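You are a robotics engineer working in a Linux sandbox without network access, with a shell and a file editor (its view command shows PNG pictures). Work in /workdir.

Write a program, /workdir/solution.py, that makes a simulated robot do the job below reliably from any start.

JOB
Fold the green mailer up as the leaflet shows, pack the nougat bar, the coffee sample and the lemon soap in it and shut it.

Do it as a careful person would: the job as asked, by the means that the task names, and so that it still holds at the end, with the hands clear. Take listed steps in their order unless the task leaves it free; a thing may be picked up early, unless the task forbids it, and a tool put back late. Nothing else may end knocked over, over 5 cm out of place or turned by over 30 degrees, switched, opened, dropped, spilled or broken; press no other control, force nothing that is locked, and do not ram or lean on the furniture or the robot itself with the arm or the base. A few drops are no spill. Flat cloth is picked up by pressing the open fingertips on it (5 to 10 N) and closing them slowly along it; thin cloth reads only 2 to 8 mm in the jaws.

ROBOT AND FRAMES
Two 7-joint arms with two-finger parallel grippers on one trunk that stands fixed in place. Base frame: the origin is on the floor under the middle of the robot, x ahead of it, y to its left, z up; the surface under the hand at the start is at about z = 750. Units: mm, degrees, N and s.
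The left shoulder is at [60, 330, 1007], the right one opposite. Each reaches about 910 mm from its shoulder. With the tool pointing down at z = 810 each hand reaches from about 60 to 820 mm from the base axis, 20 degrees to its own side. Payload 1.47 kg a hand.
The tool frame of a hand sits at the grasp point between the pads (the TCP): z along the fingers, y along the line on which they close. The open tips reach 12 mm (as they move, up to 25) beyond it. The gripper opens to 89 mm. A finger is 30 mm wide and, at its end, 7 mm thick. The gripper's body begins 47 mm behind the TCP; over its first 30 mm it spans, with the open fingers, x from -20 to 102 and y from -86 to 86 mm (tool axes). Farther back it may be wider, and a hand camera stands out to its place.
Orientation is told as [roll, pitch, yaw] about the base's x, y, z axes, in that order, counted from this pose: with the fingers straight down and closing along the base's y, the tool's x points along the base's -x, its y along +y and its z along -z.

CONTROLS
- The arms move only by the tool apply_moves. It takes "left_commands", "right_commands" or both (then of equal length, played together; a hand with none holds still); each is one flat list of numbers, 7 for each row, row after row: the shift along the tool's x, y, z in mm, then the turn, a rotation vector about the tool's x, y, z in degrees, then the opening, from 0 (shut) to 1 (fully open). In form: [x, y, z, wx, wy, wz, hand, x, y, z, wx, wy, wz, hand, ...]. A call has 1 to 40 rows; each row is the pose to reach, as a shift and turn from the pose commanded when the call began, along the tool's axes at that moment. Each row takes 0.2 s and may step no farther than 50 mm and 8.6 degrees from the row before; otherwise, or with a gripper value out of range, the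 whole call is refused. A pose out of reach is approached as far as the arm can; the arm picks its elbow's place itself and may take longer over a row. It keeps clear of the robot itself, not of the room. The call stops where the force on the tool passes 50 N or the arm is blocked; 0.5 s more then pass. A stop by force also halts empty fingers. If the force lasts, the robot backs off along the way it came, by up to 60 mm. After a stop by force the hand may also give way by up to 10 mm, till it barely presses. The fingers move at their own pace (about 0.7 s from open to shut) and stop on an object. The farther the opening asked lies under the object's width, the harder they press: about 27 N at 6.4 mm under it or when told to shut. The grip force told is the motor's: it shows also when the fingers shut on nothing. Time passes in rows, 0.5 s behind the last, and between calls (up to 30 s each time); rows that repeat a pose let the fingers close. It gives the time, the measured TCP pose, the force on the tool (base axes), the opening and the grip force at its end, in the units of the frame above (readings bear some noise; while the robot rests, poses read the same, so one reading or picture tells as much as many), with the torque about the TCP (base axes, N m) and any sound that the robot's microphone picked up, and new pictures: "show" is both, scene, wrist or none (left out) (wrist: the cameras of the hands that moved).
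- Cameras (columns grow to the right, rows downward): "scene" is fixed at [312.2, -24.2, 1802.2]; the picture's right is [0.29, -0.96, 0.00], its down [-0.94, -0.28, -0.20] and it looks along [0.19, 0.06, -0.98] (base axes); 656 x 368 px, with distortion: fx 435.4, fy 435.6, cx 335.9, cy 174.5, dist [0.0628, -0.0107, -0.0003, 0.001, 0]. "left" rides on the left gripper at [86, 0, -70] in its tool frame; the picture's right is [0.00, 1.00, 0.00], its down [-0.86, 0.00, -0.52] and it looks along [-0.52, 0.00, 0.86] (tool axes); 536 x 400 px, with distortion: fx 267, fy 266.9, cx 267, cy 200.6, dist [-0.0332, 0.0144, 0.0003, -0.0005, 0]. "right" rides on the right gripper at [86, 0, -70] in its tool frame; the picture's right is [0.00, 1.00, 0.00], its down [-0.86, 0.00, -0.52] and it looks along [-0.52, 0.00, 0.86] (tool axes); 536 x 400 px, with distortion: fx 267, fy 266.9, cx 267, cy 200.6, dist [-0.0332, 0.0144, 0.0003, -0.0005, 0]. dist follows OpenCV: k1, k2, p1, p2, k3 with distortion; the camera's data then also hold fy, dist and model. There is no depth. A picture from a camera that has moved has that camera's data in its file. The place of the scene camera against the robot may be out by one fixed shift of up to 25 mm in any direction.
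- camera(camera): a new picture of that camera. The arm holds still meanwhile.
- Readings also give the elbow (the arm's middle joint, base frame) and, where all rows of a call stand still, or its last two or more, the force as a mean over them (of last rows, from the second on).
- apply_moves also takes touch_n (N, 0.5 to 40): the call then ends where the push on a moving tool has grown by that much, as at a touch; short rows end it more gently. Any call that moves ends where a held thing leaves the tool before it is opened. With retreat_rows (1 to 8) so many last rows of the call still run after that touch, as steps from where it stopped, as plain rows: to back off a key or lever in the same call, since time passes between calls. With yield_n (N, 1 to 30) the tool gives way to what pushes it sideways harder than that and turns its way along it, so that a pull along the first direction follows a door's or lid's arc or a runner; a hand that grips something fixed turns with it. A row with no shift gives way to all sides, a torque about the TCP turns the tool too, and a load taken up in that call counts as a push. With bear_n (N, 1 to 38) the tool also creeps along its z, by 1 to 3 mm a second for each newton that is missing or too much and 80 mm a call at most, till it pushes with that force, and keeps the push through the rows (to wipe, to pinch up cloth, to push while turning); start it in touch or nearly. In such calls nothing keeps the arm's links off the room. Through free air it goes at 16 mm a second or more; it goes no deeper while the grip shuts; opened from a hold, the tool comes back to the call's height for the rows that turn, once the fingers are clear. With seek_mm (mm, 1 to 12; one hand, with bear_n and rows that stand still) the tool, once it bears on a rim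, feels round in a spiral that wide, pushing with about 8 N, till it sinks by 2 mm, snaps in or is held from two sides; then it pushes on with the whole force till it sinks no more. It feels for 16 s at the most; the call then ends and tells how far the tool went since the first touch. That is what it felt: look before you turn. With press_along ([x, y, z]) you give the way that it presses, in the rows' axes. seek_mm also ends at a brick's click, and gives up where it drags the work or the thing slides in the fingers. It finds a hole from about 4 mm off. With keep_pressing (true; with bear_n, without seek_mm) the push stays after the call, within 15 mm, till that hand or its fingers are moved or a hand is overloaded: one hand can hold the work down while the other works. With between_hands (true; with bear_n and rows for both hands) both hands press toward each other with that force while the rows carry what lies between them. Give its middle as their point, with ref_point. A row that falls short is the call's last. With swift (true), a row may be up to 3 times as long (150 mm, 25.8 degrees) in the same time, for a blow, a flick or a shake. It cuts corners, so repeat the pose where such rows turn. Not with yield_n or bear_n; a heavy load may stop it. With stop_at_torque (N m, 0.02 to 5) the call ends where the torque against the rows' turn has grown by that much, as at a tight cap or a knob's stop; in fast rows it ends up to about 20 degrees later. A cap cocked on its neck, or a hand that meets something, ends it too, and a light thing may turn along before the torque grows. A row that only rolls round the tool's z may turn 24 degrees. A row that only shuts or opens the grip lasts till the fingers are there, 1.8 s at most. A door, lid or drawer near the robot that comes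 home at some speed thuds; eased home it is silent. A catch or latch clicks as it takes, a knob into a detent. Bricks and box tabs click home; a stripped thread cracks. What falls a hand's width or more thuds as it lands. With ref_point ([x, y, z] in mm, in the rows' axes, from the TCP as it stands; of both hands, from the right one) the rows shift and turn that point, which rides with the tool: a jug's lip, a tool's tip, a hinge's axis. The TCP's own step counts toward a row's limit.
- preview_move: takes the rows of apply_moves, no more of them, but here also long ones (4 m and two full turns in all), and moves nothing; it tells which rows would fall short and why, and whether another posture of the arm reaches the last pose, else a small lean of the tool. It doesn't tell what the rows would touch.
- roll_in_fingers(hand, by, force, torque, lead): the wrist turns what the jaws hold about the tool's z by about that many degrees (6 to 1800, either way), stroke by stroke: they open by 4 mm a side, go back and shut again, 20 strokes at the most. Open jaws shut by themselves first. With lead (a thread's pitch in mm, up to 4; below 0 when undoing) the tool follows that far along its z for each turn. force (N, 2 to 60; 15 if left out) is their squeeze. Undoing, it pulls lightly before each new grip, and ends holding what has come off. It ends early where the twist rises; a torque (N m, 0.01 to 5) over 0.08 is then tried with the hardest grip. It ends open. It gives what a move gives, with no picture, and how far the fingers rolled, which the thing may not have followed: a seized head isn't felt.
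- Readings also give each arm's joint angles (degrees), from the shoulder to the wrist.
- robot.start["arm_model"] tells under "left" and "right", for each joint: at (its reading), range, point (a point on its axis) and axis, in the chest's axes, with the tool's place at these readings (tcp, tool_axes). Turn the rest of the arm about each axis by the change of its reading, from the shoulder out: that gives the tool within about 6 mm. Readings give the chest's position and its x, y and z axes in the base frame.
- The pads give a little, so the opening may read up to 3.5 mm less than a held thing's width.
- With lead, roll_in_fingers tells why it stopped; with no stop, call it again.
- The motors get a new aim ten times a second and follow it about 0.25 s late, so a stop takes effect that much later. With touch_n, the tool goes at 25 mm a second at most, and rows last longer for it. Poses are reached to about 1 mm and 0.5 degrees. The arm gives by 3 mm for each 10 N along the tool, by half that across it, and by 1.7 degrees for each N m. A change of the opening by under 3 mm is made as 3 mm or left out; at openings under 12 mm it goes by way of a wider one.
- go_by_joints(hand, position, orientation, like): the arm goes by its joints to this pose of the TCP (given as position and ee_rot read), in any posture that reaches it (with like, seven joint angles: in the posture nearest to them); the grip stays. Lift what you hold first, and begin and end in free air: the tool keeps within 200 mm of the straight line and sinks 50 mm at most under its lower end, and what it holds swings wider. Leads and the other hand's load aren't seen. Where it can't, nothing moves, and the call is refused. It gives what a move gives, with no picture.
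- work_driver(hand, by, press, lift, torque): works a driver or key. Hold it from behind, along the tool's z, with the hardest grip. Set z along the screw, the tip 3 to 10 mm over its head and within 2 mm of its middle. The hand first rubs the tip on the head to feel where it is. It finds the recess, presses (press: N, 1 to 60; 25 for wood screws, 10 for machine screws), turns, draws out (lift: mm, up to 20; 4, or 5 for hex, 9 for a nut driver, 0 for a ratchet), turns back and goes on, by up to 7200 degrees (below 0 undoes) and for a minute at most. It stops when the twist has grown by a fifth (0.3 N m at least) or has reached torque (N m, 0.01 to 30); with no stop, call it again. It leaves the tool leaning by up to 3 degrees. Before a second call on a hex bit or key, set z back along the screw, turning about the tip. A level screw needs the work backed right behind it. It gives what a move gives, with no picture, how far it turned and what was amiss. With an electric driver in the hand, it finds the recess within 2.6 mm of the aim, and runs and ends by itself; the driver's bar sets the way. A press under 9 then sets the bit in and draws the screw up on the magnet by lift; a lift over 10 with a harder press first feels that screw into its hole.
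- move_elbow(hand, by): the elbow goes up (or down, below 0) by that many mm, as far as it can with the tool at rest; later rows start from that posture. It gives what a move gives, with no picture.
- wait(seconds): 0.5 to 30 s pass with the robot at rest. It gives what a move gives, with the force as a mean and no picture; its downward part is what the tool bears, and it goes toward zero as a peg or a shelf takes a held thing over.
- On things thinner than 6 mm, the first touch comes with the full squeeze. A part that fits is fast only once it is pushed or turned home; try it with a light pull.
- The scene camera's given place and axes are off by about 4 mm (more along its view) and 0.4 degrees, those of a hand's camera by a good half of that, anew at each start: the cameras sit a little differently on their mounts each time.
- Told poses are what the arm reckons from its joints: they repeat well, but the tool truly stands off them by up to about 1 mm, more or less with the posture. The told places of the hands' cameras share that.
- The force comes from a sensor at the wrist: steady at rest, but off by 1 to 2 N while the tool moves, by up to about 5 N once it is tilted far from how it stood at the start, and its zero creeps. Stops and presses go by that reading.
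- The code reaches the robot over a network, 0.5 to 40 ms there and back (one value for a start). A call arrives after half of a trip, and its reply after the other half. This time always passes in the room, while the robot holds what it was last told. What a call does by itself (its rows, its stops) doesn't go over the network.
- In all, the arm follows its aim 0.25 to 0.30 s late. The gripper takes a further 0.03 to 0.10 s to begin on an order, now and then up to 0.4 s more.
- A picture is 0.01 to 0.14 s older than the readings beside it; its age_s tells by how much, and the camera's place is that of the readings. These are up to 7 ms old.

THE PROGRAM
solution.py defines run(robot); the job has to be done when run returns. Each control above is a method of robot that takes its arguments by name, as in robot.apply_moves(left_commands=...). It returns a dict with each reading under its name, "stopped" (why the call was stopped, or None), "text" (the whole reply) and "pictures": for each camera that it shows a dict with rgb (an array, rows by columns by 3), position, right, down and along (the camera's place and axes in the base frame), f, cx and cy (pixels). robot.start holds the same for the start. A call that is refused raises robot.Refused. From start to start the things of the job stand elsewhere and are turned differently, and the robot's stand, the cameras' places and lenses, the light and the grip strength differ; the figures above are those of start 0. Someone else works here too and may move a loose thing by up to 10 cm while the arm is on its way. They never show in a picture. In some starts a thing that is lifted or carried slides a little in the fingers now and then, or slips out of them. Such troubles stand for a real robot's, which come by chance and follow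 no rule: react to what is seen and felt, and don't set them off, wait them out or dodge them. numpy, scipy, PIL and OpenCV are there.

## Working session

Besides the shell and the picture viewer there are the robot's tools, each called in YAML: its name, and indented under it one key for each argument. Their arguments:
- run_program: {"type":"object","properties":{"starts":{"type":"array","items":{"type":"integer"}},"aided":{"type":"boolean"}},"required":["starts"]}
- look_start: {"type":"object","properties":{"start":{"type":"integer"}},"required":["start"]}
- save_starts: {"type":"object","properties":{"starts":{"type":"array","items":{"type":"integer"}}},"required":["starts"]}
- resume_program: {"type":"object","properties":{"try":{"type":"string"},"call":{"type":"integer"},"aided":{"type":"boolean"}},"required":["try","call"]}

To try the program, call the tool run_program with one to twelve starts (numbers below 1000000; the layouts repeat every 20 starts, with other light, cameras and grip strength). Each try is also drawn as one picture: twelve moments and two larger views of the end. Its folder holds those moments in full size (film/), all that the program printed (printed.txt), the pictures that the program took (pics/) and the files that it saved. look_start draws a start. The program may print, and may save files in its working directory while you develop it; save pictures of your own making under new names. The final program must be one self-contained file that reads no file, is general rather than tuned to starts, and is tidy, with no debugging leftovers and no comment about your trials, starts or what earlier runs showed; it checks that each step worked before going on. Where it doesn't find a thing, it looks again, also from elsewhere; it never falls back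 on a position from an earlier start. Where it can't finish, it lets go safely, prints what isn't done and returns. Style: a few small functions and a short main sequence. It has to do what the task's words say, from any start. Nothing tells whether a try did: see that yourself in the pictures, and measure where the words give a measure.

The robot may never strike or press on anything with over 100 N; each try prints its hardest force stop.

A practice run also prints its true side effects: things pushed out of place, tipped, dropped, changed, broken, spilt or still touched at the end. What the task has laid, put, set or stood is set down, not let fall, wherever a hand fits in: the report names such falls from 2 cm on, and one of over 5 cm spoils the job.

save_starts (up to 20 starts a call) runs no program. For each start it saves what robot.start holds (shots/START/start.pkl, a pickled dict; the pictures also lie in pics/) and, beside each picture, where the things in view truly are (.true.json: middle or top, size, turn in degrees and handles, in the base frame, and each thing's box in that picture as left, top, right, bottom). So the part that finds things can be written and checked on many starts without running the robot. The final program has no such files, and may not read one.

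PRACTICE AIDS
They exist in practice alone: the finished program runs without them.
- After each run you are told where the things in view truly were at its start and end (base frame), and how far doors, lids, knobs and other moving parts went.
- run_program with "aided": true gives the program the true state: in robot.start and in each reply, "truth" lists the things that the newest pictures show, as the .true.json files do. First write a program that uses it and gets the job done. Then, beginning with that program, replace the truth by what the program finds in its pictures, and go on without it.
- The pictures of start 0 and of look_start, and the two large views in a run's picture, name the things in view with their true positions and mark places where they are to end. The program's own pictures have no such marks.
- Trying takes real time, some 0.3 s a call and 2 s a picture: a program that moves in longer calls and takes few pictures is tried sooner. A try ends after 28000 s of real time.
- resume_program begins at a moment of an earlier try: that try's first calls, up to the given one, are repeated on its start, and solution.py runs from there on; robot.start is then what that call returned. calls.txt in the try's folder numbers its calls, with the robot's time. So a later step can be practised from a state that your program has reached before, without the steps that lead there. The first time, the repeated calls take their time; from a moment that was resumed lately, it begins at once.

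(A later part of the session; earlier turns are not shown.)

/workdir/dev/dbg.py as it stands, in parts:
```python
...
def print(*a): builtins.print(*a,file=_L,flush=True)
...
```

run_program:
  starts: [13,11,1,7]
  aided: true

```text
start 13: the program ran to its end; ended at 876 s after 271 calls; force stops 0; side effects: none; picture: runs/071_start13/film.png
truly, at the start (base frame, mm): green mailer middle [397.0, 216.0, 751.0], turned -66.0 degrees; nougat bar middle [567.0, 599.0, 767.0], turned 162.0 degrees; green mailer inside top [400.0, 217.0, 753.0], turned -66.0 degrees; coffee sample middle [479.0, -133.0, 767.0], turned 122.0 degrees; lemon soap middle [405.0, -188.0, 767.0], turned 131.0 degrees; green mailer left back ear middle [429.0, 357.0, 751.0], turned to 0.0 degrees (shut 90.0, open 0.0); green mailer left lid wing middle [515.0, 382.0, 751.0], turned to 0.0 degrees (shut 90.0, open 0.0); green mailer left inner wall middle [321.0, 386.0, 751.0], turned to 0.0 degrees (shut 90.0, open 0.0); green mailer left wall top middle [334.0, 357.0, 751.0], turned to 0.0 degrees (shut 90.0, open 0.0); green mailer left outer wall middle [347.0, 328.0, 751.0], turned to -0.0 degrees (shut 90.0, open 0.0); left sample board middle [567.0, 599.0, 754.0], turned 159.0 degrees; green mailer back wall middle [477.0, 252.0, 751.0], turned to -0.0 degrees (shut 90.0, open 0.0); green mailer right inner wall middle [473.0, 45.0, 751.0], turned to 0.0 degrees (shut 90.0, open 0.0); green mailer lid middle [556.0, 287.0, 751.0], turned to -0.0 degrees (shut 90.0, open 0.0); green mailer right wall top middle [460.0, 74.0, 751.0], turned to 0.0 degrees (shut 90.0, open 0.0); green mailer left front ear middle [270.0, 286.0, 751.0], turned to -0.0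 degrees (shut 90.0, open 0.0)
truly, at the end (base frame, mm): green mailer middle [491.0, 232.0, 752.0], turned -35.0 degrees; nougat bar middle [567.0, 599.0, 767.0], turned 162.0 degrees; green mailer inside top [493.0, 235.0, 753.0], turned -35.0 degrees; coffee sample middle [479.0, -133.0, 767.0], turned 122.0 degrees; lemon soap middle [405.0, -188.0, 767.0], turned 131.0 degrees; green mailer left front ear middle [347.0, 228.0, 761.0], turned to -0.5 degrees (shut 90.0, open 0.0); green mailer left outer wall middle [390.0, 302.0, 752.0], turned to -0.0 degrees (shut 90.0, open 0.0); green mailer left wall top middle [363.0, 320.0, 752.0], turned to 0.9 degrees (shut 90.0, open 0.0); right sample board middle [443.0, -160.0, 754.0], turned 126.0 degrees; green mailer left inner wall middle [337.0, 338.0, 752.0], turned to -0.0 degrees (shut 90.0, open 0.0); green mailer left back ear middle [444.0, 368.0, 760.0], turned to -0.7 degrees (shut 90.0, open 0.0); green mailer front wall middle [442.0, 161.0, 762.0], turned to 21.3 degrees (shut 90.0, open 0.0); green mailer left lid wing middle [503.0, 431.0, 786.0], turned to 0.1 degrees (shut 90.0, open 0.0); green mailer back wall middle [540.0, 304.0, 760.0], turned to 17.5 degrees (shut 90.0, open 0.0); green mailer lid middle [587.0, 371.0, 786.0], turned to -0.7 degrees (shut 90.0, open 0.0); green mailer right front ear middle [538.0, 96.0, 761.0], turned to -1.1 degrees (shut 90.0, open 0.0)
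truly, parts that move: green mailer left back ear turns from 90 (shut) to 0 (open) degrees: 0 at the start, -1 to 0.1 on the way, -0.7 at the end; green mailer left lid wing turns from 90 (shut) to 0 (open) degrees: 0 at the start, 0 to 0.2 on the way, 0.1 at the end; green mailer left inner wall turns from 90 (shut) to 0 (open) degrees: 0 at the start, 0 to 0 on the way, -0 at the end; green mailer left wall top turns from 90 (shut) to 0 (open) degrees: 0 at the start, 0 to 0.9 on the way, 0.9 at the end; green mailer left outer wall turns from 90 (shut) to 0 (open) degrees: -0 at the start, -0.1 to 3.3 on the way, -0 at the end; green mailer back wall turns from 90 (shut) to 0 (open) degrees: -0 at the start, -0 to 53.2 on the way, 17.5 at the end; green mailer right inner wall turns from 90 (shut) to 0 (open) degrees: 0 at the start, 0 to 0.1 on the way, -0 at the end; green mailer lid turns from 90 (shut) to 0 (open) degrees: -0 at the start, -0.7 to 3.2 on the way, -0.7 at the end

start 11: the program ran to its end; ended at 633 s after 236 calls; force stops 0; side effects: none; picture: runs/071_start11/film.png
truly, at the start (base frame, mm): green mailer middle [530.0, 62.0, 751.0], turned -101.0 degrees; nougat bar middle [632.0, 489.0, 767.0], turned -69.0 degrees; green mailer inside top [534.0, 61.0, 753.0], turned -101.0 degrees; coffee sample middle [618.0, -163.0, 767.0], turned 155.0 degrees; lemon soap middle [584.0, -248.0, 767.0], turned 164.0 degrees; green mailer right inner wall middle [495.0, -122.0, 751.0], turned to 0.0 degrees (shut 90.0, open 0.0); green mailer right wall top middle [501.0, -90.0, 751.0], turned to 0.0 degrees (shut 90.0, open 0.0); green mailer right outer wall middle [507.0, -59.0, 751.0], turned to -0.0 degrees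 (shut 90.0, open 0.0); green mailer right front ear middle [423.0, -36.0, 751.0], turned to -0.0 degrees (shut 90.0, open 0.0); right sample board middle [602.0, -205.0, 754.0], turned 159.0 degrees; green mailer right back ear middle [593.0, -69.0, 751.0], turned to 0.0 degrees (shut 90.0, open 0.0); green mailer left front ear middle [467.0, 192.0, 751.0], turned to -0.0 degrees (shut 90.0, open 0.0); green mailer front wall middle [444.0, 78.0, 751.0], turned to 0.0 degrees (shut 90.0, open 0.0); green mailer left wall top middle [560.0, 214.0, 751.0], turned to 0.0 degrees (shut 90.0, open 0.0); green mailer left inner wall middle [566.0, 245.0, 751.0], turned to 0.0 degrees (shut 90.0, open 0.0); green mailer left outer wall middle [553.0, 182.0, 751.0], turned to -0.0 degrees (shut 90.0, open 0.0)
truly, at the end (base frame, mm): green mailer middle [429.0, 0.0, 751.0], turned -90.0 degrees; nougat bar middle [632.0, 489.0, 767.0], turned -69.0 degrees; green mailer inside top [433.0, 0.0, 753.0], turned -90.0 degrees; coffee sample middle [618.0, -163.0, 767.0], turned 155.0 degrees; lemon soap middle [584.0, -248.0, 767.0], turned 164.0 degrees; green mailer left lid wing middle [505.0, 79.0, 870.0], turned to 99.4 degrees (shut 90.0, open 0.0); green mailer left wall top middle [428.0, 90.0, 810.0], turned to 84.8 degrees (shut 90.0, open 0.0); green mailer left outer wall middle [428.0, 94.0, 781.0], turned to 89.5 degrees (shut 90.0, open 0.0); green mailer left front ear middle [395.0, 90.0, 779.0], turned to 89.5 degrees (shut 90.0, open 0.0); green mailer left inner wall middle [428.0, 87.0, 782.0], turned to 94.5 degrees (shut 90.0, open 0.0); green mailer tuck flap middle [545.0, 1.0, 926.0], turned to 59.3 degrees (shut 90.0, open 0.0); green mailer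 right lid wing middle [506.0, -78.0, 870.0], turned to 98.7 degrees (shut 90.0, open 0.0); green mailer right wall top middle [430.0, -90.0, 810.0], turned to 87.6 degrees (shut 90.0, open 0.0); green mailer lid middle [522.0, 1.0, 856.0], turned to -35.1 degrees (shut 90.0, open 0.0); green mailer right front ear middle [397.0, -90.0, 779.0], turned to 89.5 degrees (shut 90.0, open 0.0); green mailer right outer wall middle [430.0, -93.0, 781.0], turned to 89.5 degrees (shut 90.0, open 0.0)
truly, parts that move: green mailer right inner wall turns from 90 (shut) to 0 (open) degrees: 0 at the start, 0 to 124.2 on the way, 91.7 at the end; green mailer right wall top turns from 90 (shut) to 0 (open) degrees: 0 at the start, 0 to 89.9 on the way, 87.6 at the end; green mailer right outer wall turns from 90 (shut) to 0 (open) degrees: -0 at the start, -0 to 90.5 on the way, 89.5 at the end; green mailer right front ear turns from 90 (shut) to 0 (open) degrees: -0 at the start, -73.4 to 155.4 on the way, 89.5 at the end; green mailer right back ear turns from 90 (shut) to 0 (open) degrees: 0 at the start, -78.5 to 156.9 on the way, 89.5 at the end; green mailer left front ear turns from 90 (shut) to 0 (open) degrees: -0 at the start, -73.4 to 160.9 on the way, 89.5 at the end; green mailer front wall turns from 90 (shut) to 0 (open) degrees: 0 at the start, 0 to 161.1 on the way, 89.8 at the end; green mailer left wall top turns from 90 (shut) to 0 (open) degrees: 0 at the start, 0 to 88.8 on the way, 84.8 at the end

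start 1: the program ran to its end; ended at 907 s after 332 calls; force stops 0; side effects: none; picture: runs/071_start1/film.png
truly, at the start (base frame, mm): green mailer middle [401.0, 0.0, 751.0], turned -90.0 degrees; nougat bar middle [548.0, 311.0, 767.0], turned -42.0 degrees; green mailer inside top [405.0, 0.0, 753.0], turned -90.0 degrees; coffee sample middle [522.0, -328.0, 767.0], turned -6.0 degrees; lemon soap middle [524.0, -236.0, 767.0], turned 3.0 degrees; green mailer left wall top middle [402.0, 155.0, 751.0], turned to 0.0 degrees (shut 90.0, open 0.0); green mailer left outer wall middle [401.0, 123.0, 751.0], turned to -0.0 degrees (shut 90.0, open 0.0); green mailer left back ear middle [488.0, 116.0, 751.0], turned to 0.0 degrees (shut 90.0, open 0.0); green mailer left inner wall middle [402.0, 187.0, 751.0], turned to 0.0 degrees (shut 90.0, open 0.0); green mailer left front ear middle [315.0, 117.0, 751.0], turned to -0.0 degrees (shut 90.0, open 0.0); green mailer left lid wing middle [577.0, 104.0, 751.0], turned to 0.0 degrees (shut 90.0, open 0.0); green mailer back wall middle [489.0, 0.0, 751.0], turned to -0.0 degrees (shut 90.0, open 0.0); green mailer front wall middle [314.0, 1.0, 751.0], turned to 0.0 degrees (shut 90.0, open 0.0); green mailer lid middle [576.0, 0.0, 751.0], turned to -0.0 degrees (shut 90.0, open 0.0); green mailer right inner wall middle [401.0, -186.0, 751.0], turned to 0.0 degrees (shut 90.0, open 0.0); left sample board middle [548.0, 311.0, 754.0], turned -45.0 degrees
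truly, at the end (base frame, mm): green mailer middle [373.0, -45.0, 751.0], turned -94.0 degrees; nougat bar middle [377.0, -22.0, 762.0], turned -101.0 degrees; coffee sample middle [523.0, -329.0, 767.0], turned -6.0 degrees; lemon soap middle [379.0, 13.0, 780.0], turned 169.0 degrees; green mailer right lid wing middle [373.0, -126.0, 844.0], turned to 92.4 degrees (shut 90.0, open 0.0); green mailer left lid wing middle [384.0, 33.0, 844.0], turned to 100.1 degrees (shut 90.0, open 0.0); green mailer right wall top middle [367.0, -135.0, 810.0], turned to 87.6 degrees (shut 90.0, open 0.0); green mailer lid middle [396.0, -47.0, 856.0], turned to 35.5 degrees (shut 90.0, open 0.0); green mailer left inner wall middle [385.0, 117.0, 780.0], turned to 79.3 degrees (shut 90.0, open 0.0); green mailer tuck flap middle [337.0, -43.0, 896.0], turned to 65.1 degrees (shut 90.0, open 0.0); green mailer right outer wall middle [366.0, -138.0, 781.0], turned to 89.5 degrees (shut 90.0, open 0.0); green mailer right inner wall middle [367.0, -131.0, 781.0], turned to 91.7 degrees (shut 90.0, open 0.0); green mailer left back ear middle [416.0, 54.0, 779.0], turned to 61.7 degrees (shut 90.0, open 0.0); green mailer left front ear middle [347.0, 51.0, 779.0], turned to 81.1 degrees (shut 90.0, open 0.0); green mailer left wall top middle [384.0, 109.0, 752.0], turned to 1.3 degrees (shut 90.0, open 0.0); green mailer left outer wall middle [382.0, 77.0, 752.0], turned to 0.5 degrees (shut 90.0, open 0.0)
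truly, parts that move: green mailer left wall top turns from 90 (shut) to 0 (open) degrees: 0 at the start, 0 to 14.2 on the way, 1.3 at the end; green mailer left outer wall turns from 90 (shut) to 0 (open) degrees: -0 at the start, -0 to 9.6 on the way, 0.5 at the end; green mailer left back ear turns from 90 (shut) to 0 (open) degrees: 0 at the start, -76.7 to 156 on the way, 61.7 at the end; green mailer left inner wall turns from 90 (shut) to 0 (open) degrees: 0 at the start, 0 to 142.9 on the way, 79.3 at the end; green mailer left front ear turns from 90 (shut) to 0 (open) degrees: -0 at the start, -75.9 to 159.5 on the way, 81.1 at the end; green mailer left lid wing turns from 90 (shut) to 0 (open) degrees: 0 at the start, -1.1 to 167 on the way, 100.1 at the end; green mailer back wall turns from 90 (shut) to 0 (open) degrees: -0 at the start, -0 to 162.6 on the way, 91.3 at the end; green mailer front wall turns from 90 (shut) to 0 (open) degrees: 0 at the start, 0 to 161.5 on the way, 91.3 at the end

start 7: the program ran to its end; ended at 335 s after 132 calls; force stops 0; side effects: sample box is still touched; picture: runs/071_start7/film.png
truly, at the start (base frame, mm): green mailer middle [430.0, -49.0, 751.0], turned -91.0 degrees; nougat bar middle [425.0, 345.0, 767.0], turned -65.0 degrees; green mailer inside top [434.0, -49.0, 753.0], turned -91.0 degrees; coffee sample middle [410.0, -419.0, 767.0], turned -102.0 degrees; lemon soap middle [501.0, -432.0, 767.0], turned -93.0 degrees; green mailer left front ear middle [345.0, 68.0, 751.0], turned to -0.0 degrees (shut 90.0, open 0.0); green mailer left outer wall middle [432.0, 74.0, 751.0], turned to -0.0 degrees (shut 90.0, open 0.0); green mailer left wall top middle [432.0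, 106.0, 751.0], turned to 0.0 degrees (shut 90.0, open 0.0); green mailer left inner wall middle [433.0, 138.0, 751.0], turned to 0.0 degrees (shut 90.0, open 0.0); right sample board middle [454.0, -425.0, 754.0], turned -98.0 degrees; green mailer front wall middle [343.0, -48.0, 751.0], turned to 0.0 degrees (shut 90.0, open 0.0); green mailer left back ear middle [519.0, 66.0, 751.0], turned to 0.0 degrees (shut 90.0, open 0.0); green mailer back wall middle [519.0, -50.0, 751.0], turned to -0.0 degrees (shut 90.0, open 0.0); green mailer right inner wall middle [428.0, -236.0, 751.0], turned to 0.0 degrees (shut 90.0, open 0.0); green mailer left lid wing middle [607.0, 52.0, 751.0], turned to 0.0 degrees (shut 90.0, open 0.0); green mailer right wall top middle [428.0, -204.0, 751.0], turned to 0.0 degrees (shut 90.0, open 0.0)
truly, at the end (base frame, mm): green mailer middle [448.0, -40.0, 751.0], turned -93.0 degrees; nougat bar middle [425.0, 345.0, 767.0], turned -65.0 degrees; green mailer inside top [452.0, -40.0, 753.0], turned -93.0 degrees; coffee sample middle [410.0, -419.0, 767.0], turned -102.0 degrees; lemon soap middle [501.0, -432.0, 767.0], turned -93.0 degrees; green mailer right inner wall middle [443.0, -126.0, 781.0], turned to 89.6 degrees (shut 90.0, open 0.0); green mailer right outer wall middle [442.0, -133.0, 781.0], turned to 89.5 degrees (shut 90.0, open 0.0); green mailer right wall top middle [443.0, -130.0, 810.0], turned to 89.6 degrees (shut 90.0, open 0.0); green mailer front wall middle [388.0, -36.0, 780.0], turned to 88.1 degrees (shut 90.0, open 0.0); green mailer back wall middle [536.0, -45.0, 753.0], turned to 2.2 degrees (shut 90.0, open 0.0); green mailer right back ear middle [528.0, -161.0, 753.0], turned to 0.1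 degrees (shut 90.0, open 0.0); green mailer left front ear middle [419.0, 59.0, 780.0], turned to 75.1 degrees (shut 90.0, open 0.0); green mailer left outer wall middle [455.0, 83.0, 752.0], turned to 0.1 degrees (shut 90.0, open 0.0); green mailer left back ear middle [541.0, 71.0, 753.0], turned to 0.0 degrees (shut 90.0, open 0.0); green mailer lid middle [622.0, -50.0, 753.0], turned to -2.4 degrees (shut 90.0, open 0.0); green mailer right lid wing middle [617.0, -153.0, 754.0], turned to 0.3 degrees (shut 90.0, open 0.0)
truly, parts that move: green mailer left front ear turns from 90 (shut) to 0 (open) degrees: -0 at the start, -75.4 to 158.1 on the way, 75.1 at the end; green mailer left outer wall turns from 90 (shut) to 0 (open) degrees: -0 at the start, -0 to 0.1 on the way, 0.1 at the end; green mailer left wall top turns from 90 (shut) to 0 (open) degrees: 0 at the start, 0 to 0.2 on the way, 0.1 at the end; green mailer left inner wall turns from 90 (shut) to 0 (open) degrees: 0 at the start, 0 to 0 on the way, -0 at the end; green mailer front wall turns from 90 (shut) to 0 (open) degrees: 0 at the start, 0 to 161.4 on the way, 88.1 at the end; green mailer left back ear turns from 90 (shut) to 0 (open) degrees: 0 at the start, 0 to 0.1 on the way, 0 at the end; green mailer back wall turns from 90 (shut) to 0 (open) degrees: -0 at the start, -0 to 79.9 on the way, 2.2 at the end; green mailer right inner wall turns from 90 (shut) to 0 (open) degrees: 0 at the start, 0 to 127.3 on the way, 89.6 at the end
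```

```bash
cd /workdir; dev/R 071 170 | awk '/^poor/{n++; if(n>3) next} /^##/{n=0} {print}'; for s in 13 7; do echo; sed -n '/^== 1/,$p' runs/071_start$s/log.txt | head -13 | cut -c1-170; done
```

```text
## 071_start1 == 10 end 906.3 edge 204.0 goal [359.          14.96777881   0.        ]
put     724s |l 285.9 106.7 39.7 F 0.2 -0.2 -0.9 | bw=89? fw=91? lbe=79 lfe=81? liw=79 llw=100? l=-34? rbe=90 rfe=90 riw=91 rlw=93 row=90 rwt=88 tf=59 STOP:row 5 (left ha
end 906s 147 73 209 F -0.1 0.1 0.0 op 86.4 bw=91? fw=91? llw=100 l=36 rlw=92 tf=65 BOX 2 1 1 y0 t0 
## 071_start11 == 5 fold_lid 468.2 edge 357.0 goal [492.         143.90814325   0.        ]
!! crease_back 545 ['ow 22 (row 22: the arm would meet the other arm; short by 4.0 mm and 0.0 degrees)']
!! rest 696 ['w 1 (row 1: joint 1, 5 at its end (1 is at the shoulder); short by 22.0 mm and 1.0 degrees)']
!! rest 696 633.1 stopped in row 7 (left hand): the arm was blocked (upper arm on something outside); the co ['left_joint angles: [6.7, -42.9, 10.6, 150.8, 3.2, 53.1, 14.
abort   633s |l 235.2 -31.4 240.0 F -0.8 -0.5 1.3 |r 269.4 -56.6 275.7 F -0.1 0.2 0.6 | bw=90? fw=90? lbe=90 lfe=90 liw=94 llw=99 low=90 lwt=85 l=-35 rbe=90? rfe=90 riw=9
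## 071_start13 == 5 fold_lid 691.6 edge 204.0 goal [359.         194.24126026   0.        ]
!! scoop 527 ["ow 8 (row 8: the arm would meet the robot's body; short by 0.0 mm and 2.0 degrees)"]
!! scoop 528 ['ow 2 (row 2: the arm would meet the other arm; short by 2.0 mm and 5.0 degrees)']
!! crease_back 545 ['ow 8 (row 8: the arm would meet the other arm; short by 6.0 mm and 0.0 degrees)']
!! crease_back 548 ['ow 5 (row 5: the arm would meet the other arm; short by 7.0 mm and 0.0 degrees)']
!! crease_back 553 ['w 5 (row 5: the arm would meet the other arm; short by 4.0 mm and 0.0 degrees)']
!! crease_back 554 ['w 2 (row 2: the arm would meet the other arm; short by 6.0 mm and 0.0 degrees)']
poor 50 51121 2554
poor 30 53809 5449
poor 48 33372 1617
!! fold_ear 619 ["w 5 (row 5: the arm would meet the robot's body; short by 28.0 mm and 4.0 degrees)"]
!! fold_ear 622 ["w 25 (row 25: the arm would meet the robot's body; short by 20.0 mm and 0.0 degrees)"]
!! observe 809 ['ow 17 (row 17: the arm is stretched; short by 19.0 mm and 1.0 degrees)']
!! fold_ear 619 ['ow 1 (row 1: the arm is stretched; short by 11.0 mm and 1.0 degrees)']
!! fold_ear 622 ['ow 21 (row 21: the arm is stretched; short by 8.0 mm and 0.0 degrees)']
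!! observe 809 ['ow 2 (row 2: the arm is stretched; short by 35.0 mm and 0.0 degrees)']
!! lift_edge 515 ['ow 23 (row 23: the arm is stretched; short by 9.0 mm and 7.0 degrees)']
!! crease_side 638 ['ow 21 (row 21: the arm is stretched; short by 6.0 mm and 0.0 degrees)']
!! crease_side 639 ['ow 1 (row 1: the arm is stretched; short by 6.0 mm and 0.0 degrees)']
!! observe 809 ['ow 2 (row 2: the arm is stretched; short by 30.0 mm and 0.0 degrees)']
!! close_side 650 ['ow 13 (row 13: the arm is stretched; short by 15.0 mm and 0.0 degrees)']
!! observe 809 ['ow 17 (row 17: the arm is stretched; short by 23.0 mm and 1.0 degrees)']
!! hold 498 ['ow 2 (row 2: the arm is stretched; short by 28.0 mm and 3.0 degrees)']
!! close_side 650 ['w 14 (row 14: joint 2, 4 at its end (1 is at the shoulder); short by 7.0 mm and 7.0 degrees)']
!! close_side 650 ['w 1 (row 1: joint 2, 4 at its end (1 is at the shoulder); short by 5.0 mm and 3.0 degrees)']
!! close_side 650 ['w 1 (row 1: joint 2, 4 at its end (1 is at the shoulder); short by 4.0 mm and 2.0 degrees)']
!! close_side 650 ['w 3 (row 3: joint 2, 4 at its end (1 is at the shoulder); short by 6.0 mm and 2.0 degrees)']
!! observe 809 ['ow 17 (row 17: the arm is stretched; short by 29.0 mm and 1.0 degrees)']
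FAILED the mailer is not seen as expected
## 071_start7 == 4 left_side 326.0 edge 258.0 goal [428.         -42.95959729   0.        ]
!! rest 696 ['ow 3 (row 3: joint 1, 5 at its end (1 is at the shoulder); short by 33.0 mm and 1.0 degrees)']
poor 59 38211 2261
poor 71 38122 2124
poor 107 25106 2812
FAILED the mailer is not seen as expected

== 1 raise_walls 55.1
hold    64s |l -0.6 92.4 5.4 F 2.8 -6.0 19.5 |r 150.3 -98.9 150.3 F -0.2 -0.1 -0.6 |  BOX 1 2 2 y-1 t0 
edge    70s |r 25.8 -114.7 -0.4 F 0.4 -2.9 -0.4 |  BOX 1 3 2 y-1 t0 
second  74s |r -24.6 -113.0 1.0 F -0.1 -4.0 -0.6 | bw=4 BOX 1 4 5 y-1 t4 
!! scoop 527 ["ow 8 (row 8: the arm would meet the robot's body; short by 0.0 mm and 2.0 degrees)"]
!! scoop 528 ['ow 2 (row 2: the arm would meet the other arm; short by 2.0 mm and 5.0 degrees)']
flat    77s |r -0.1 -111.0 17.8 F 0.6 -4.8 -0.9 | bw=7 fw=2 BOX 1 5 9 y-1 t7 right hand out of reach, approached as far as the arm can: row 2 (row 2: the arm would meet t
!! crease_back 545 ['ow 8 (row 8: the arm would meet the other arm; short by 6.0 mm and 0.0 degrees)']
tilt    79s |l -1.7 116.5 2.4 F 0.8 5.1 20.1 |r 5.5 -84.9 53.3 F 0.1 -7.7 1.2 | bw=21 fw=9 BOX 3 16 23 y0 t21 right hand out of reach, approached as far as the arm can: r
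!! crease_back 548 ['ow 5 (row 5: the arm would meet the other arm; short by 7.0 mm and 0.0 degrees)']
down    81s |l -1.8 116.6 2.4 F 0.4 4.9 20.2 |r 24.0 -20.8 111.8 F -0.9 -1.6 -0.6 | bw=53 fw=4 BOX 3 36 50 y0 t54 right hand out of reach, approached as far as the arm ca
free    82s |l -0.5 92.4 62.4 F 0.2 0.1 0.1 |r 23.3 -33.9 105.6 F -0.6 -0.4 -0.7 | bw=30 fw=2 l=3 BOX 4 61 67 y-1 t39 
!! crease_back 553 ['w 5 (row 5: the arm would meet the other arm; short by 4.0 mm and 0.0 degrees)']

== 1 raise_walls 31.2
hold    38s |l 149.5 -99.8 150.4 F 0.0 0.2 -0.2 |r -1.5 93.8 5.4 F 4.3 -7.2 20.0 |  BOX -1 1 2 y-0 t0 
edge    45s |l 24.5 -114.1 0.2 F 0.5 -2.8 0.1 |  BOX -2 2 2 y-0 t0 
second  49s |l -24.7 -112.3 1.4 F 0.2 -5.3 0.3 | bw=4 BOX -2 4 5 y-0 t4 
flat    53s |l 0.9 -101.2 22.4 F 0.1 -2.3 -1.1 | bw=9 fw=3 BOX -2 5 11 y-0 t9 
tilt    58s |l 27.9 44.6 151.6 F -0.7 -1.2 -0.6 |r -2.4 111.9 3.0 F 2.2 -1.1 18.6 GAP23 | bw=80 fw=4 l=2 BOX -2 56 62 y-0 t82 
down    61s |l 54.2 -99.7 23.9 F -0.2 0.2 -0.5 |r -2.7 111.9 2.7 F 2.8 -3.2 20.9 | bw=33 BOX -2 14 35 y-0 t34 
free    63s |l 54.2 -109.9 13.1 F -0.1 0.2 -0.5 |r 0.1 93.9 62.5 F 0.8 -0.6 -0.7 | bw=32 BOX -2 14 34 y-0 t33 
rock    66s |l 54.2 -109.9 13.0 F 0.1 -0.0 -0.6 |r 39.7 28.2 16.6 F 0.0 -0.2 1.2 | bw=17 l=-2 BOX -2 5 17 y-0 t15 
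rock    68s |l 54.6 -111.0 12.0 F 0.6 -1.0 -1.3 |r 39.4 27.9 11.0 F 1.1 -0.7 5.3 | bw=12 fw=3 l=-3 BOX -2 4 11 y-0 t9 STOP:row 6 (right hand): the force on the tool chang
hold    69s |l 55.0 -111.2 11.0 F 1.1 -1.0 -4.2 |r 38.2 29.5 2.2 F 3.7 -8.3 28.3 | bw=3 fw=26 l=-4 BOX -3 6 2 y-1 t0 
front   76s |l 51.6 -30.2 35.8 F -0.0 -2.7 1.2 |r 37.8 18.0 1.8 F 3.7 -4.1 29.6 | bw=3 fw=124 l=-4 BOX -4 9 1 y-1 t0 
press   78s |l 49.4 -21.3 24.3 F 2.2 -4.6 14.8 GAP23 | bw=3 fw=142 lfe=-13 l=-4? rfe=-13 BOX -4 10 1 y-1 t0 
```

```bash
cd /workdir && sed -n '/^== 4/,/^== 5/p' runs/071_start1/log.txt | sed 's/bw=[0-9?]* fw=[0-9?]* //; s/rbe=.*rwt=[0-9?]*//' | cut -c1-190 | head -16; echo; sed -n '/^== 3/,/^== 4/p' runs/071_start1/log.txt | sed 's/bw=[0-9?]* fw=[0-9?]* //' | cut -c1-190 | head -12; grep -A1 "!! rest 696 633" runs/071_start11/log.txt | cut -c1-400; python3 - <<'E'
import cv2,glob,numpy as np
a=[cv2.imread(sorted(glob.glob(f'/workdir/runs/071_start{s}/film/*'))[i]) for s,i in((11,-1),(11,-2),(7,3))]
print([x.shape for x in a]); cv2.imwrite('/workdir/v/a.png',np.hstack([cv2.resize(i,(int(i.shape[1]*480/i.shape[0]),480)) for i in a]))
E
ls runs/071_start11/film
```

```text
== 4 left_side 346.4
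hold    352s |l 175.7 10.2 210.2 F 0.1 0.2 -0.7 |r 39.4 -2.9 4.4 F 6.8 -6.0 30.6 | lbe=80 lfe=64 l=-27  BOX 2 -1 1 y1 t0 
SEE l 354s n173 r0.004 at 370 11 -0.1 err 1.0 0.2 -0.1 sd 0.7 0.7 | f=90~1(88) b=89~1(88) l=-27~1(-27)
edge    363s |l 217.7 24.7 0.0 F 5.1 0.2 -0.9 | lbe=80? lfe=64? l=-27  
second  367s |l 216.7 -25.0 1.7 F 6.8 -0.1 -0.5 | lbe=80? lfe=64? liw=2 low=3 lwt=3 l=-27  
buckle  369s |l 213.9 -26.9 9.5 F 10.4 -2.1 1.3 | lbe=80? lfe=64? liw=10 lwt=10 l=-27  
fold88  373s |l 158.2 2.3 52.6 F 1.9 -0.7 0.0 | lbe=80? lfe=64 liw=70 low=7 lwt=14 l=-27?  
off     376s |l 229.8 -0.7 69.8 F 0.1 0.1 -0.8 | lbe=80? lfe=64? liw=33 low=7? l=-27  
SEE l 381s n181 r0.004 at 371 11 0.0 err 1.4 -0.6 0.0 sd 0.7 0.7 | f=90~1(88) b=89~1(88) l=-28~1(-27) lt=-3~7(1) li=40~7(33)
0,62    392s |l 174.7 15.3 42.0 F 0.8 -0.8 0.2 | lbe=80? lfe=65 liw=55 low=10 lwt=8 l=-27?  
45,80   395s |l 110.7 15.6 86.3 F 1.3 -2.2 2.0 | lbe=80 lfe=66 liw=117 lwt=10 l=-27?  
86,95   400s |l 49.7 15.5 68.1 F 0.8 -1.8 0.7 | lbe=84 lfe=77 liw=143 lwt=10? l=-27?  
90,158  403s |l 69.0 15.4 30.1 F -1.2 -2.1 -0.5 | lbe=86 lfe=86 liw=80 lwt=10? l=-27?  
near    404s |l 90.7 15.1 26.5 F -1.0 -2.3 -0.8 | lbe=80 lfe=81 liw=80 lwt=10? l=-27?  
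palm 91.7 15.8 12.0 F -1.1 -4.8 18.8 op 24.8 1.3 [-0.0, 0.6, 79.6, 88.1, 88.2, 81.3, 79.7] tab 167.94 59.12 
pinch 91.4 15.4 12.2 F 0.6 -7.0 9.2 op 3.2 25.2 [0.0, 0.6, 79.6, 88.3, 88.2, 89.9, 89.9] tab 167.94 59.12 

== 3 right_side 246.8
edge    257s |r 217.4 25.6 0.1 F 4.2 1.5 -0.5 | lbe=80 lfe=64 l=-27 rbe=80? rfe=75 
second  260s |r 216.7 -24.4 1.5 F 5.7 -0.2 0.5 | lbe=80 lfe=64 l=-27 rbe=80? rfe=75 riw=3 row=3 rwt=3 
buckle  262s |r 214.0 -25.7 9.3 F 7.8 -2.1 1.0 | lbe=80 lfe=64 l=-27 rbe=80? rfe=75 riw=10 rwt=10 
fold88  266s |r 158.1 1.4 53.1 F 1.8 0.5 0.4 | lbe=80 lfe=64 l=-27? rbe=80 rfe=75 riw=71 row=7 rwt=14 
off     269s |r 229.4 -0.9 69.0 F -0.3 -0.0 -0.6 | lbe=80 lfe=64 l=-27 rbe=80 rfe=75 riw=34 row=7? 
SEE r 275s n180 r0.003 at 369 13 -0.6 err 1.9 1.2 -0.6 sd 0.7 0.7 | f=87~1(86) b=77~1(76) l=-28~1(-27) rt=-6~7(1) ri=42~7(34)
0,62    287s |r 174.7 15.9 41.7 F 2.0 0.5 0.7 | lbe=80 lfe=64 l=-27? rbe=80 rfe=75 riw=50 row=14 rwt=6 BOX 2 -1 1 y1 t0 
45,80   290s |r 110.8 16.0 86.5 F 2.3 -0.6 2.9 | lbe=80 lfe=64 l=-27? rbe=84 rfe=86 riw=50 row=71 rwt=6 BOX 2 -1 1 y1 t0 
86,95   294s |r 50.6 16.7 67.1 F 3.4 0.4 3.9 | lbe=80 lfe=64 l=-27? rbe=93 rfe=95 riw=88 row=91 rwt=12 BOX 2 -1 1 y1 t0 
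90,158  296s |r 60.9 15.6 35.5 F -1.4 -1.7 19.1 GAP25 | lbe=80 lfe=64 l=-27? rbe=90 rfe=90 riw=120 row=90 rwt=24 BOX 2 -1 1 y1 t0 
near    299s |r 83.0 15.6 31.1 F -7.1 -1.1 14.0 | lbe=80 lfe=64 l=-27? rbe=89 rfe=90 riw=116 row=90 rwt=37 BOX 2 -1 1 y1 t0 
!! rest 696 633.1 stopped in row 7 (left hand): the arm was blocked (upper arm on something outside); the co ['left_joint angles: [6.7, -42.9, 10.6, 150.8, 3.2, 53.1, 14.5]', 'right_joint angles: [6.0, -31.8, 3.9, 132.3, 2.0, 79.7, 9.1]']
abort   633s |l 235.2 -31.4 240.0 F -0.8 -0.5 1.3 |r 269.4 -56.6 275.7 F -0.1 0.2 0.6 | bw=90? fw=90? lbe=90 lfe=90 liw=94 llw=99 low=90 lwt=85 l=-35 rbe=90? rfe=90 riw=92? rlw=99 row=90? rwt=88 tf=59 BOX 0 2 1 y0 t0 STOP:row 7 (left hand): the arm was blocked (upper arm 
[(400, 640, 3), (400, 640, 3), (400, 640, 3)]
00_0s.png
01_26s.png
02_55s.png
03_86s.png
04_112s.png
05_147s.png
06_194s.png
07_252s.png
08_313s.png
09_414s.png
10_516s.png
11_633s.png
```

View /workdir/runs/071_start11/film.png

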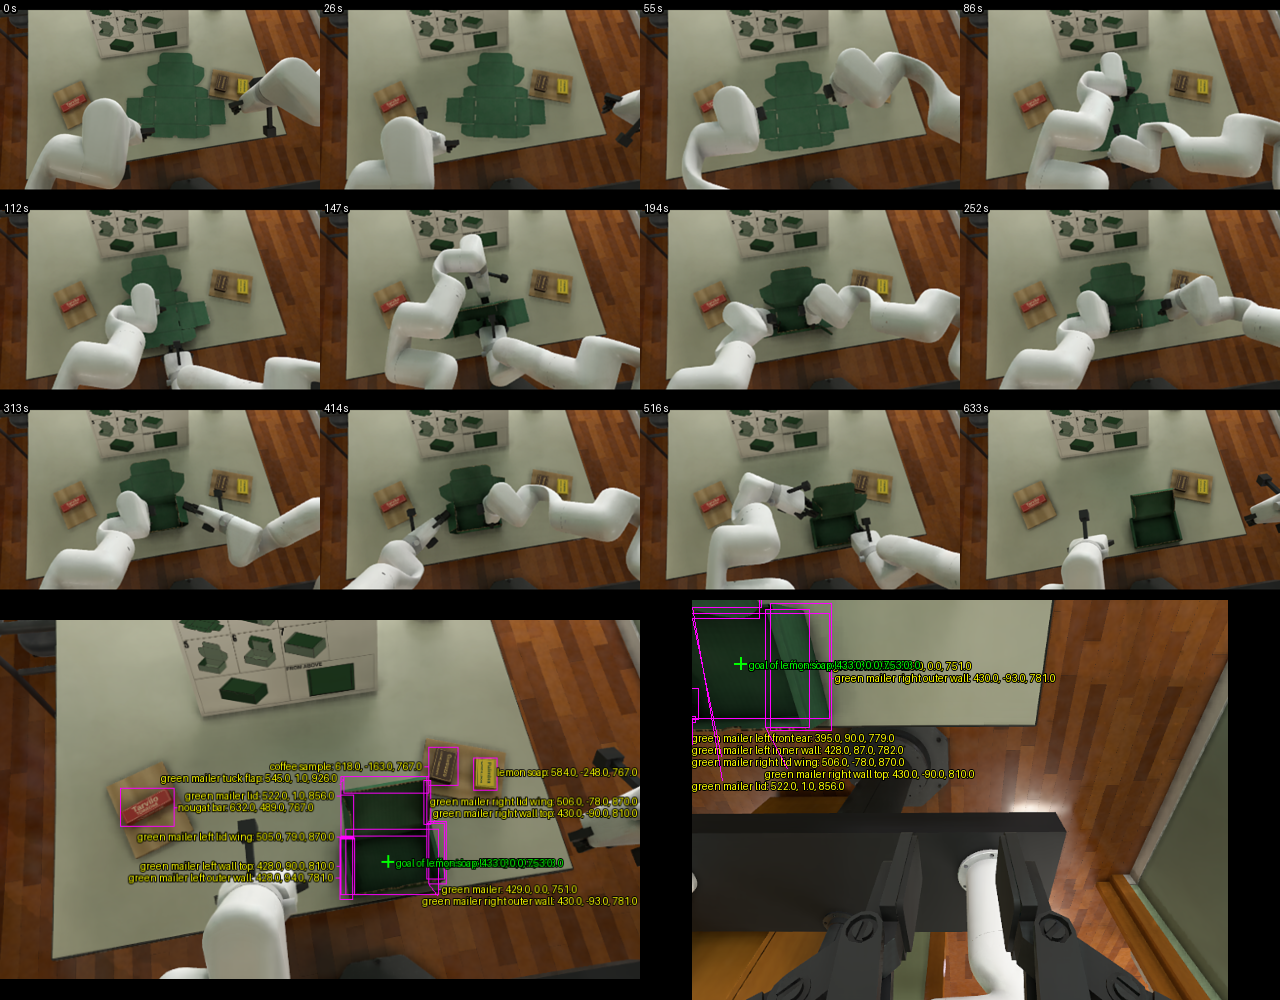

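```bash
cd /workdir && ls dev && cat dev/M && wc -l dev/*.py solution.py && cat dev/core.py
```

```text
B
C
L
M
R
S.py
T.py
V
clear.py
core.py
dbg.py
e1.py
e10.py
e11.py
e12.py
e13.py
e14.py
e15.py
e16.py
e17.py
e2.py
e3.py
e4.py
e5.py
e6.py
e7.py
e8.py
e9.py
flow.py
from.py
geo.py
ik.py
lib0.py
lib1.py
lid.py
mock.py
model.py
ortho.py
pack.py
post.py
prim.py
see.py
shut.py
t1.py
t10.py
t11.py
t12.py
t13.py
t2.py
t3.py
t4.py
t5.py
t6.py
t7.py
t8.py
t9.py
#!/bin/bash
cd /workdir; echo "FROM='$1'" > dev/from.py; dev/B from see prim lid shut flow pack e14
    15 dev/S.py
    11 dev/T.py
    24 dev/clear.py
   177 dev/core.py
    72 dev/dbg.py
    15 dev/e1.py
     8 dev/e10.py
    16 dev/e11.py
    17 dev/e12.py
    11 dev/e13.py
    22 dev/e14.py
    12 dev/e15.py
    17 dev/e16.py
     9 dev/e17.py
    30 dev/e2.py
    20 dev/e3.py
    16 dev/e4.py
    26 dev/e5.py
    22 dev/e6.py
    13 dev/e7.py
    20 dev/e8.py
     7 dev/e9.py
   214 dev/flow.py
     1 dev/from.py
    25 dev/geo.py
    38 dev/ik.py
    45 dev/lib0.py
    41 dev/lib1.py
    85 dev/lid.py
   104 dev/mock.py
    34 dev/model.py
     9 dev/ortho.py
    78 dev/pack.py
    36 dev/post.py
   180 dev/prim.py
   214 dev/see.py
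    27 dev/shut.py
    20 dev/t1.py
    16 dev/t10.py
    19 dev/t11.py
     7 dev/t12.py
     7 dev/t13.py
    17 dev/t2.py
    18 dev/t3.py
    17 dev/t4.py
    14 dev/t5.py
    21 dev/t6.py
    34 dev/t7.py
    22 dev/t8.py
     9 dev/t9.py
  1095 solution.py
  3027 total
import re

import cv2
import numpy as np
from scipy.spatial.transform import Rotation as Rot

UP = np.array([0., 0., 1.])
DOWN_AXES = np.diag([-1., 1., -1.])
FULL = 88.8
TABLE = 750.


class Failed(Exception):
    """A step that could not be done."""


def turn(*rotvec):
    return Rot.from_rotvec(rotvec, degrees=True).as_matrix()


def attitude(A):
    """Heading of the camera side and lean of the top, for tool axes in a hand's own frame."""
    top = -A[:, 2]
    lean = top[:2] * np.degrees(np.arccos(min(1, top[2]))) / max(np.hypot(*top[:2]), 1e-9)
    x = turn(lean[1], -lean[0], 0) @ A[:, 0]
    return np.degrees(np.arctan2(x[1], x[0])), lean


def tilted(cam, *turns):
    """The cam and lean of a tool that points down and is then turned by each rotation vector in order."""
    A = turn(0, 0, cam) @ np.diag([1., -1., -1.])
    for rotvec in turns:
        A = turn(*rotvec) @ A
    heading, lean = attitude(A)
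    return dict(cam=cam + (heading - cam + 180) % 360 - 180, lean=list(lean))


def tip_length(grip):
    """How far the fingertips reach beyond the TCP."""
    return np.interp(grip * FULL, [0, 8, 18, 31, 44, 58, 71.3, 80, 89],
                     [24.5, 25, 25.2, 24.8, 23.8, 21.6, 18.4, 15.7, 12])


def on_tip(point, grip):
    """Tool coordinates of a fingertip point: (x, which finger: -1, 1, or 0 for midway)."""
    return np.array([point[0], point[1] * (grip * FULL / 2 + 3.2), tip_length(grip)])


class Hand:
    """One arm, steered in the mailer's frame (u to the hand's own side, v toward the lid, z above the table).

    A pose is a place for a point of the fingertips, the heading of the camera side (0 outward, 90 toward
    the lid), the lean of the tool's top toward u and v, and the grip.
    """

    def __init__(self, rig, name):
        self.rig, self.name, self.side = rig, name, 1 if name == 'right' else -1
        self.mirror = np.diag([self.side, 1., 1.])
        self.flip = np.diag([1., self.side, 1.])
        self.grip = min(1., self.read('opening') / FULL)
        self.rows, self.aim, self.unsure, self.holding = [], None, True, False

    def read(self, what):
        return np.array(self.rig.last[f'{self.name}_{what}'], float)

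    def pose(self):
        return self.read('position'), Rot.from_euler('xyz', self.read('ee_rot'), degrees=True).as_matrix() @ DOWN_AXES

    def own(self, x, y, z=TABLE):
        """A point of the base frame in this hand's frame."""
        return self.mirror @ self.rig.axes.T @ ([x, y, z] - self.rig.origin)

    def force(self):
        return self.mirror @ self.rig.axes.T @ self.read('ft_force')

    def find_aim(self):
        """After a stop or a press, reckons the commanded pose: where the hand would stand without its load."""
        p, R = self.pose()
        force = R.T @ self.read('ft_force')
        self.unsure = np.linalg.norm(force) > 3
        self.aim = p - self.unsure * R @ (force * [.15, .15, .3]), R

    def state(self, p, R, grip, point):
        A = self.mirror @ self.rig.axes.T @ R @ self.flip
        at = self.mirror @ self.rig.axes.T @ (p - self.rig.origin) + A @ on_tip(point, grip)
        cam, lean = attitude(A)
        cut = -70 - self.side * self.rig.shape['heading']
        return np.r_[at, (cam - cut) % 360 + cut, lean]

    def tip(self, point=(0, 0)):
        return self.state(*self.pose(), self.read('opening') / FULL, point)[:3]

    def placed(self, q, grip, point):
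        A = turn(-q[5], q[4], 0) @ turn(0, 0, q[3]) @ np.diag([1., -1., -1.])
        p = q[:3] - A @ on_tip(point, grip)
        return self.rig.origin + self.rig.axes @ self.mirror @ p, self.rig.axes @ self.mirror @ A @ self.flip

    def to(self, at=None, by=(0, 0, 0), cam=None, lean=None, grip=None, point=(0, 0), step=35, swing=7.5, rows=1):
        """Queues a straight move; what is left out stays as it is."""
        if self.unsure and not self.rows:
            self.find_aim()
        p, R, grip0 = self.rows[-1] if self.rows else (*self.aim, self.grip)
        grip = grip0 if grip is None else grip
        a = self.state(p, R, grip0, point)
        b = a.copy()
        for i, x in enumerate([*(at or [None] * 3), cam, *(lean or [None] * 2)]):
            b[i] = a[i] if x is None else x
        b[:3] += by
        angle = np.linalg.norm(b[3:] - a[3:])
        n = int(np.ceil(max(rows, np.linalg.norm(b[:3] - a[:3]) / step, angle / swing) - 1e-6))
        for k in np.arange(1, n + 1) / n:
            between = grip0 + k * (grip - grip0)
            self.rows.append((*self.placed(a + k * (b - a), between, point), between))
        return self

    def go(self, press=None, **options):
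        if press is not None:
            options['press_along'] = (self.aim[1].T @ self.rig.axes @ self.mirror @ press / np.linalg.norm(press)).tolist()
        return self.rig.play(**options)

    def bridge(self, row):
        """Three rows from where the hand stopped to a row of its way."""
        (p0, R0), (p, R, grip) = self.aim, row
        rest = Rot.from_matrix(R0.T @ R).as_rotvec(degrees=True)
        return [(p0 + k * (p - p0), R0 @ turn(*k * rest), grip) for k in (1 / 3, 2 / 3, 1)]

    def commands(self, rows):
        p0, R0 = self.aim
        return [float(x) for p, R, grip in rows
                for x in (*R0.T @ (p - p0), *Rot.from_matrix(R0.T @ R).as_rotvec(degrees=True), np.clip(grip, 0, 1))]


class Rig:
    """Both hands and the mailer's frame."""

    def __init__(self, robot):
        self.robot, self.last, self.clicks = robot, robot.start, 0
        self.shape = dict(x=450., y=0., heading=0.)
        self.mounts = {name: np.r_[np.zeros(6), .5] for name in ('left', 'right', 'scene')}
        self.left, self.right = Hand(self, 'left'), Hand(self, 'right')
        self.hands = self.left, self.right

    @property
    def origin(self):
        return np.array([self.shape['x'], self.shape['y'], TABLE])

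    @property
    def axes(self):
        return turn(0, 0, self.shape['heading'] - 90)

    def view(self, camera):
        return View(camera, self.robot.camera(camera=camera)['pictures'][camera])

    def play(self, **options):
        """Runs the queued rows of both hands; tells why they ended early, if they did."""
        todo = {h: h.rows for h in self.hands if h.rows}
        n, i = max(map(len, todo.values())), 0
        for h in todo:
            todo[h], h.rows = h.rows + h.rows[-1:] * (n - len(h.rows)), []
        while i < n:
            rows = {h: todo[h][i:i + 40] for h in todo}
            self.last = self.robot.apply_moves(**{h.name + '_commands': h.commands(rows[h]) for h in rows}, **options)
            self.clicks += self.last['text'].count('click')
            why = self.last['stopped'] or ('out of reach' if 'out of reach' in self.last['text'] else None)
            for h in rows:
                *h.aim, h.grip = rows[h][-1]
                if why or 'bear_n' in options or h.unsure:
                    h.find_aim()
                    h.unsure |= 'keep_pressing' in options
            if why and 'left the tool' in why and not any(h.holding for h in rows):
                i += int(re.search(r'row (\d+)', why).group(1))
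                todo = {h: h.bridge(todo[h][min(i, n) - 1]) + todo[h][i:] for h in todo}
                n, i = max(map(len, todo.values())), 0
            elif why:
                return why
            else:
                i += 40
```

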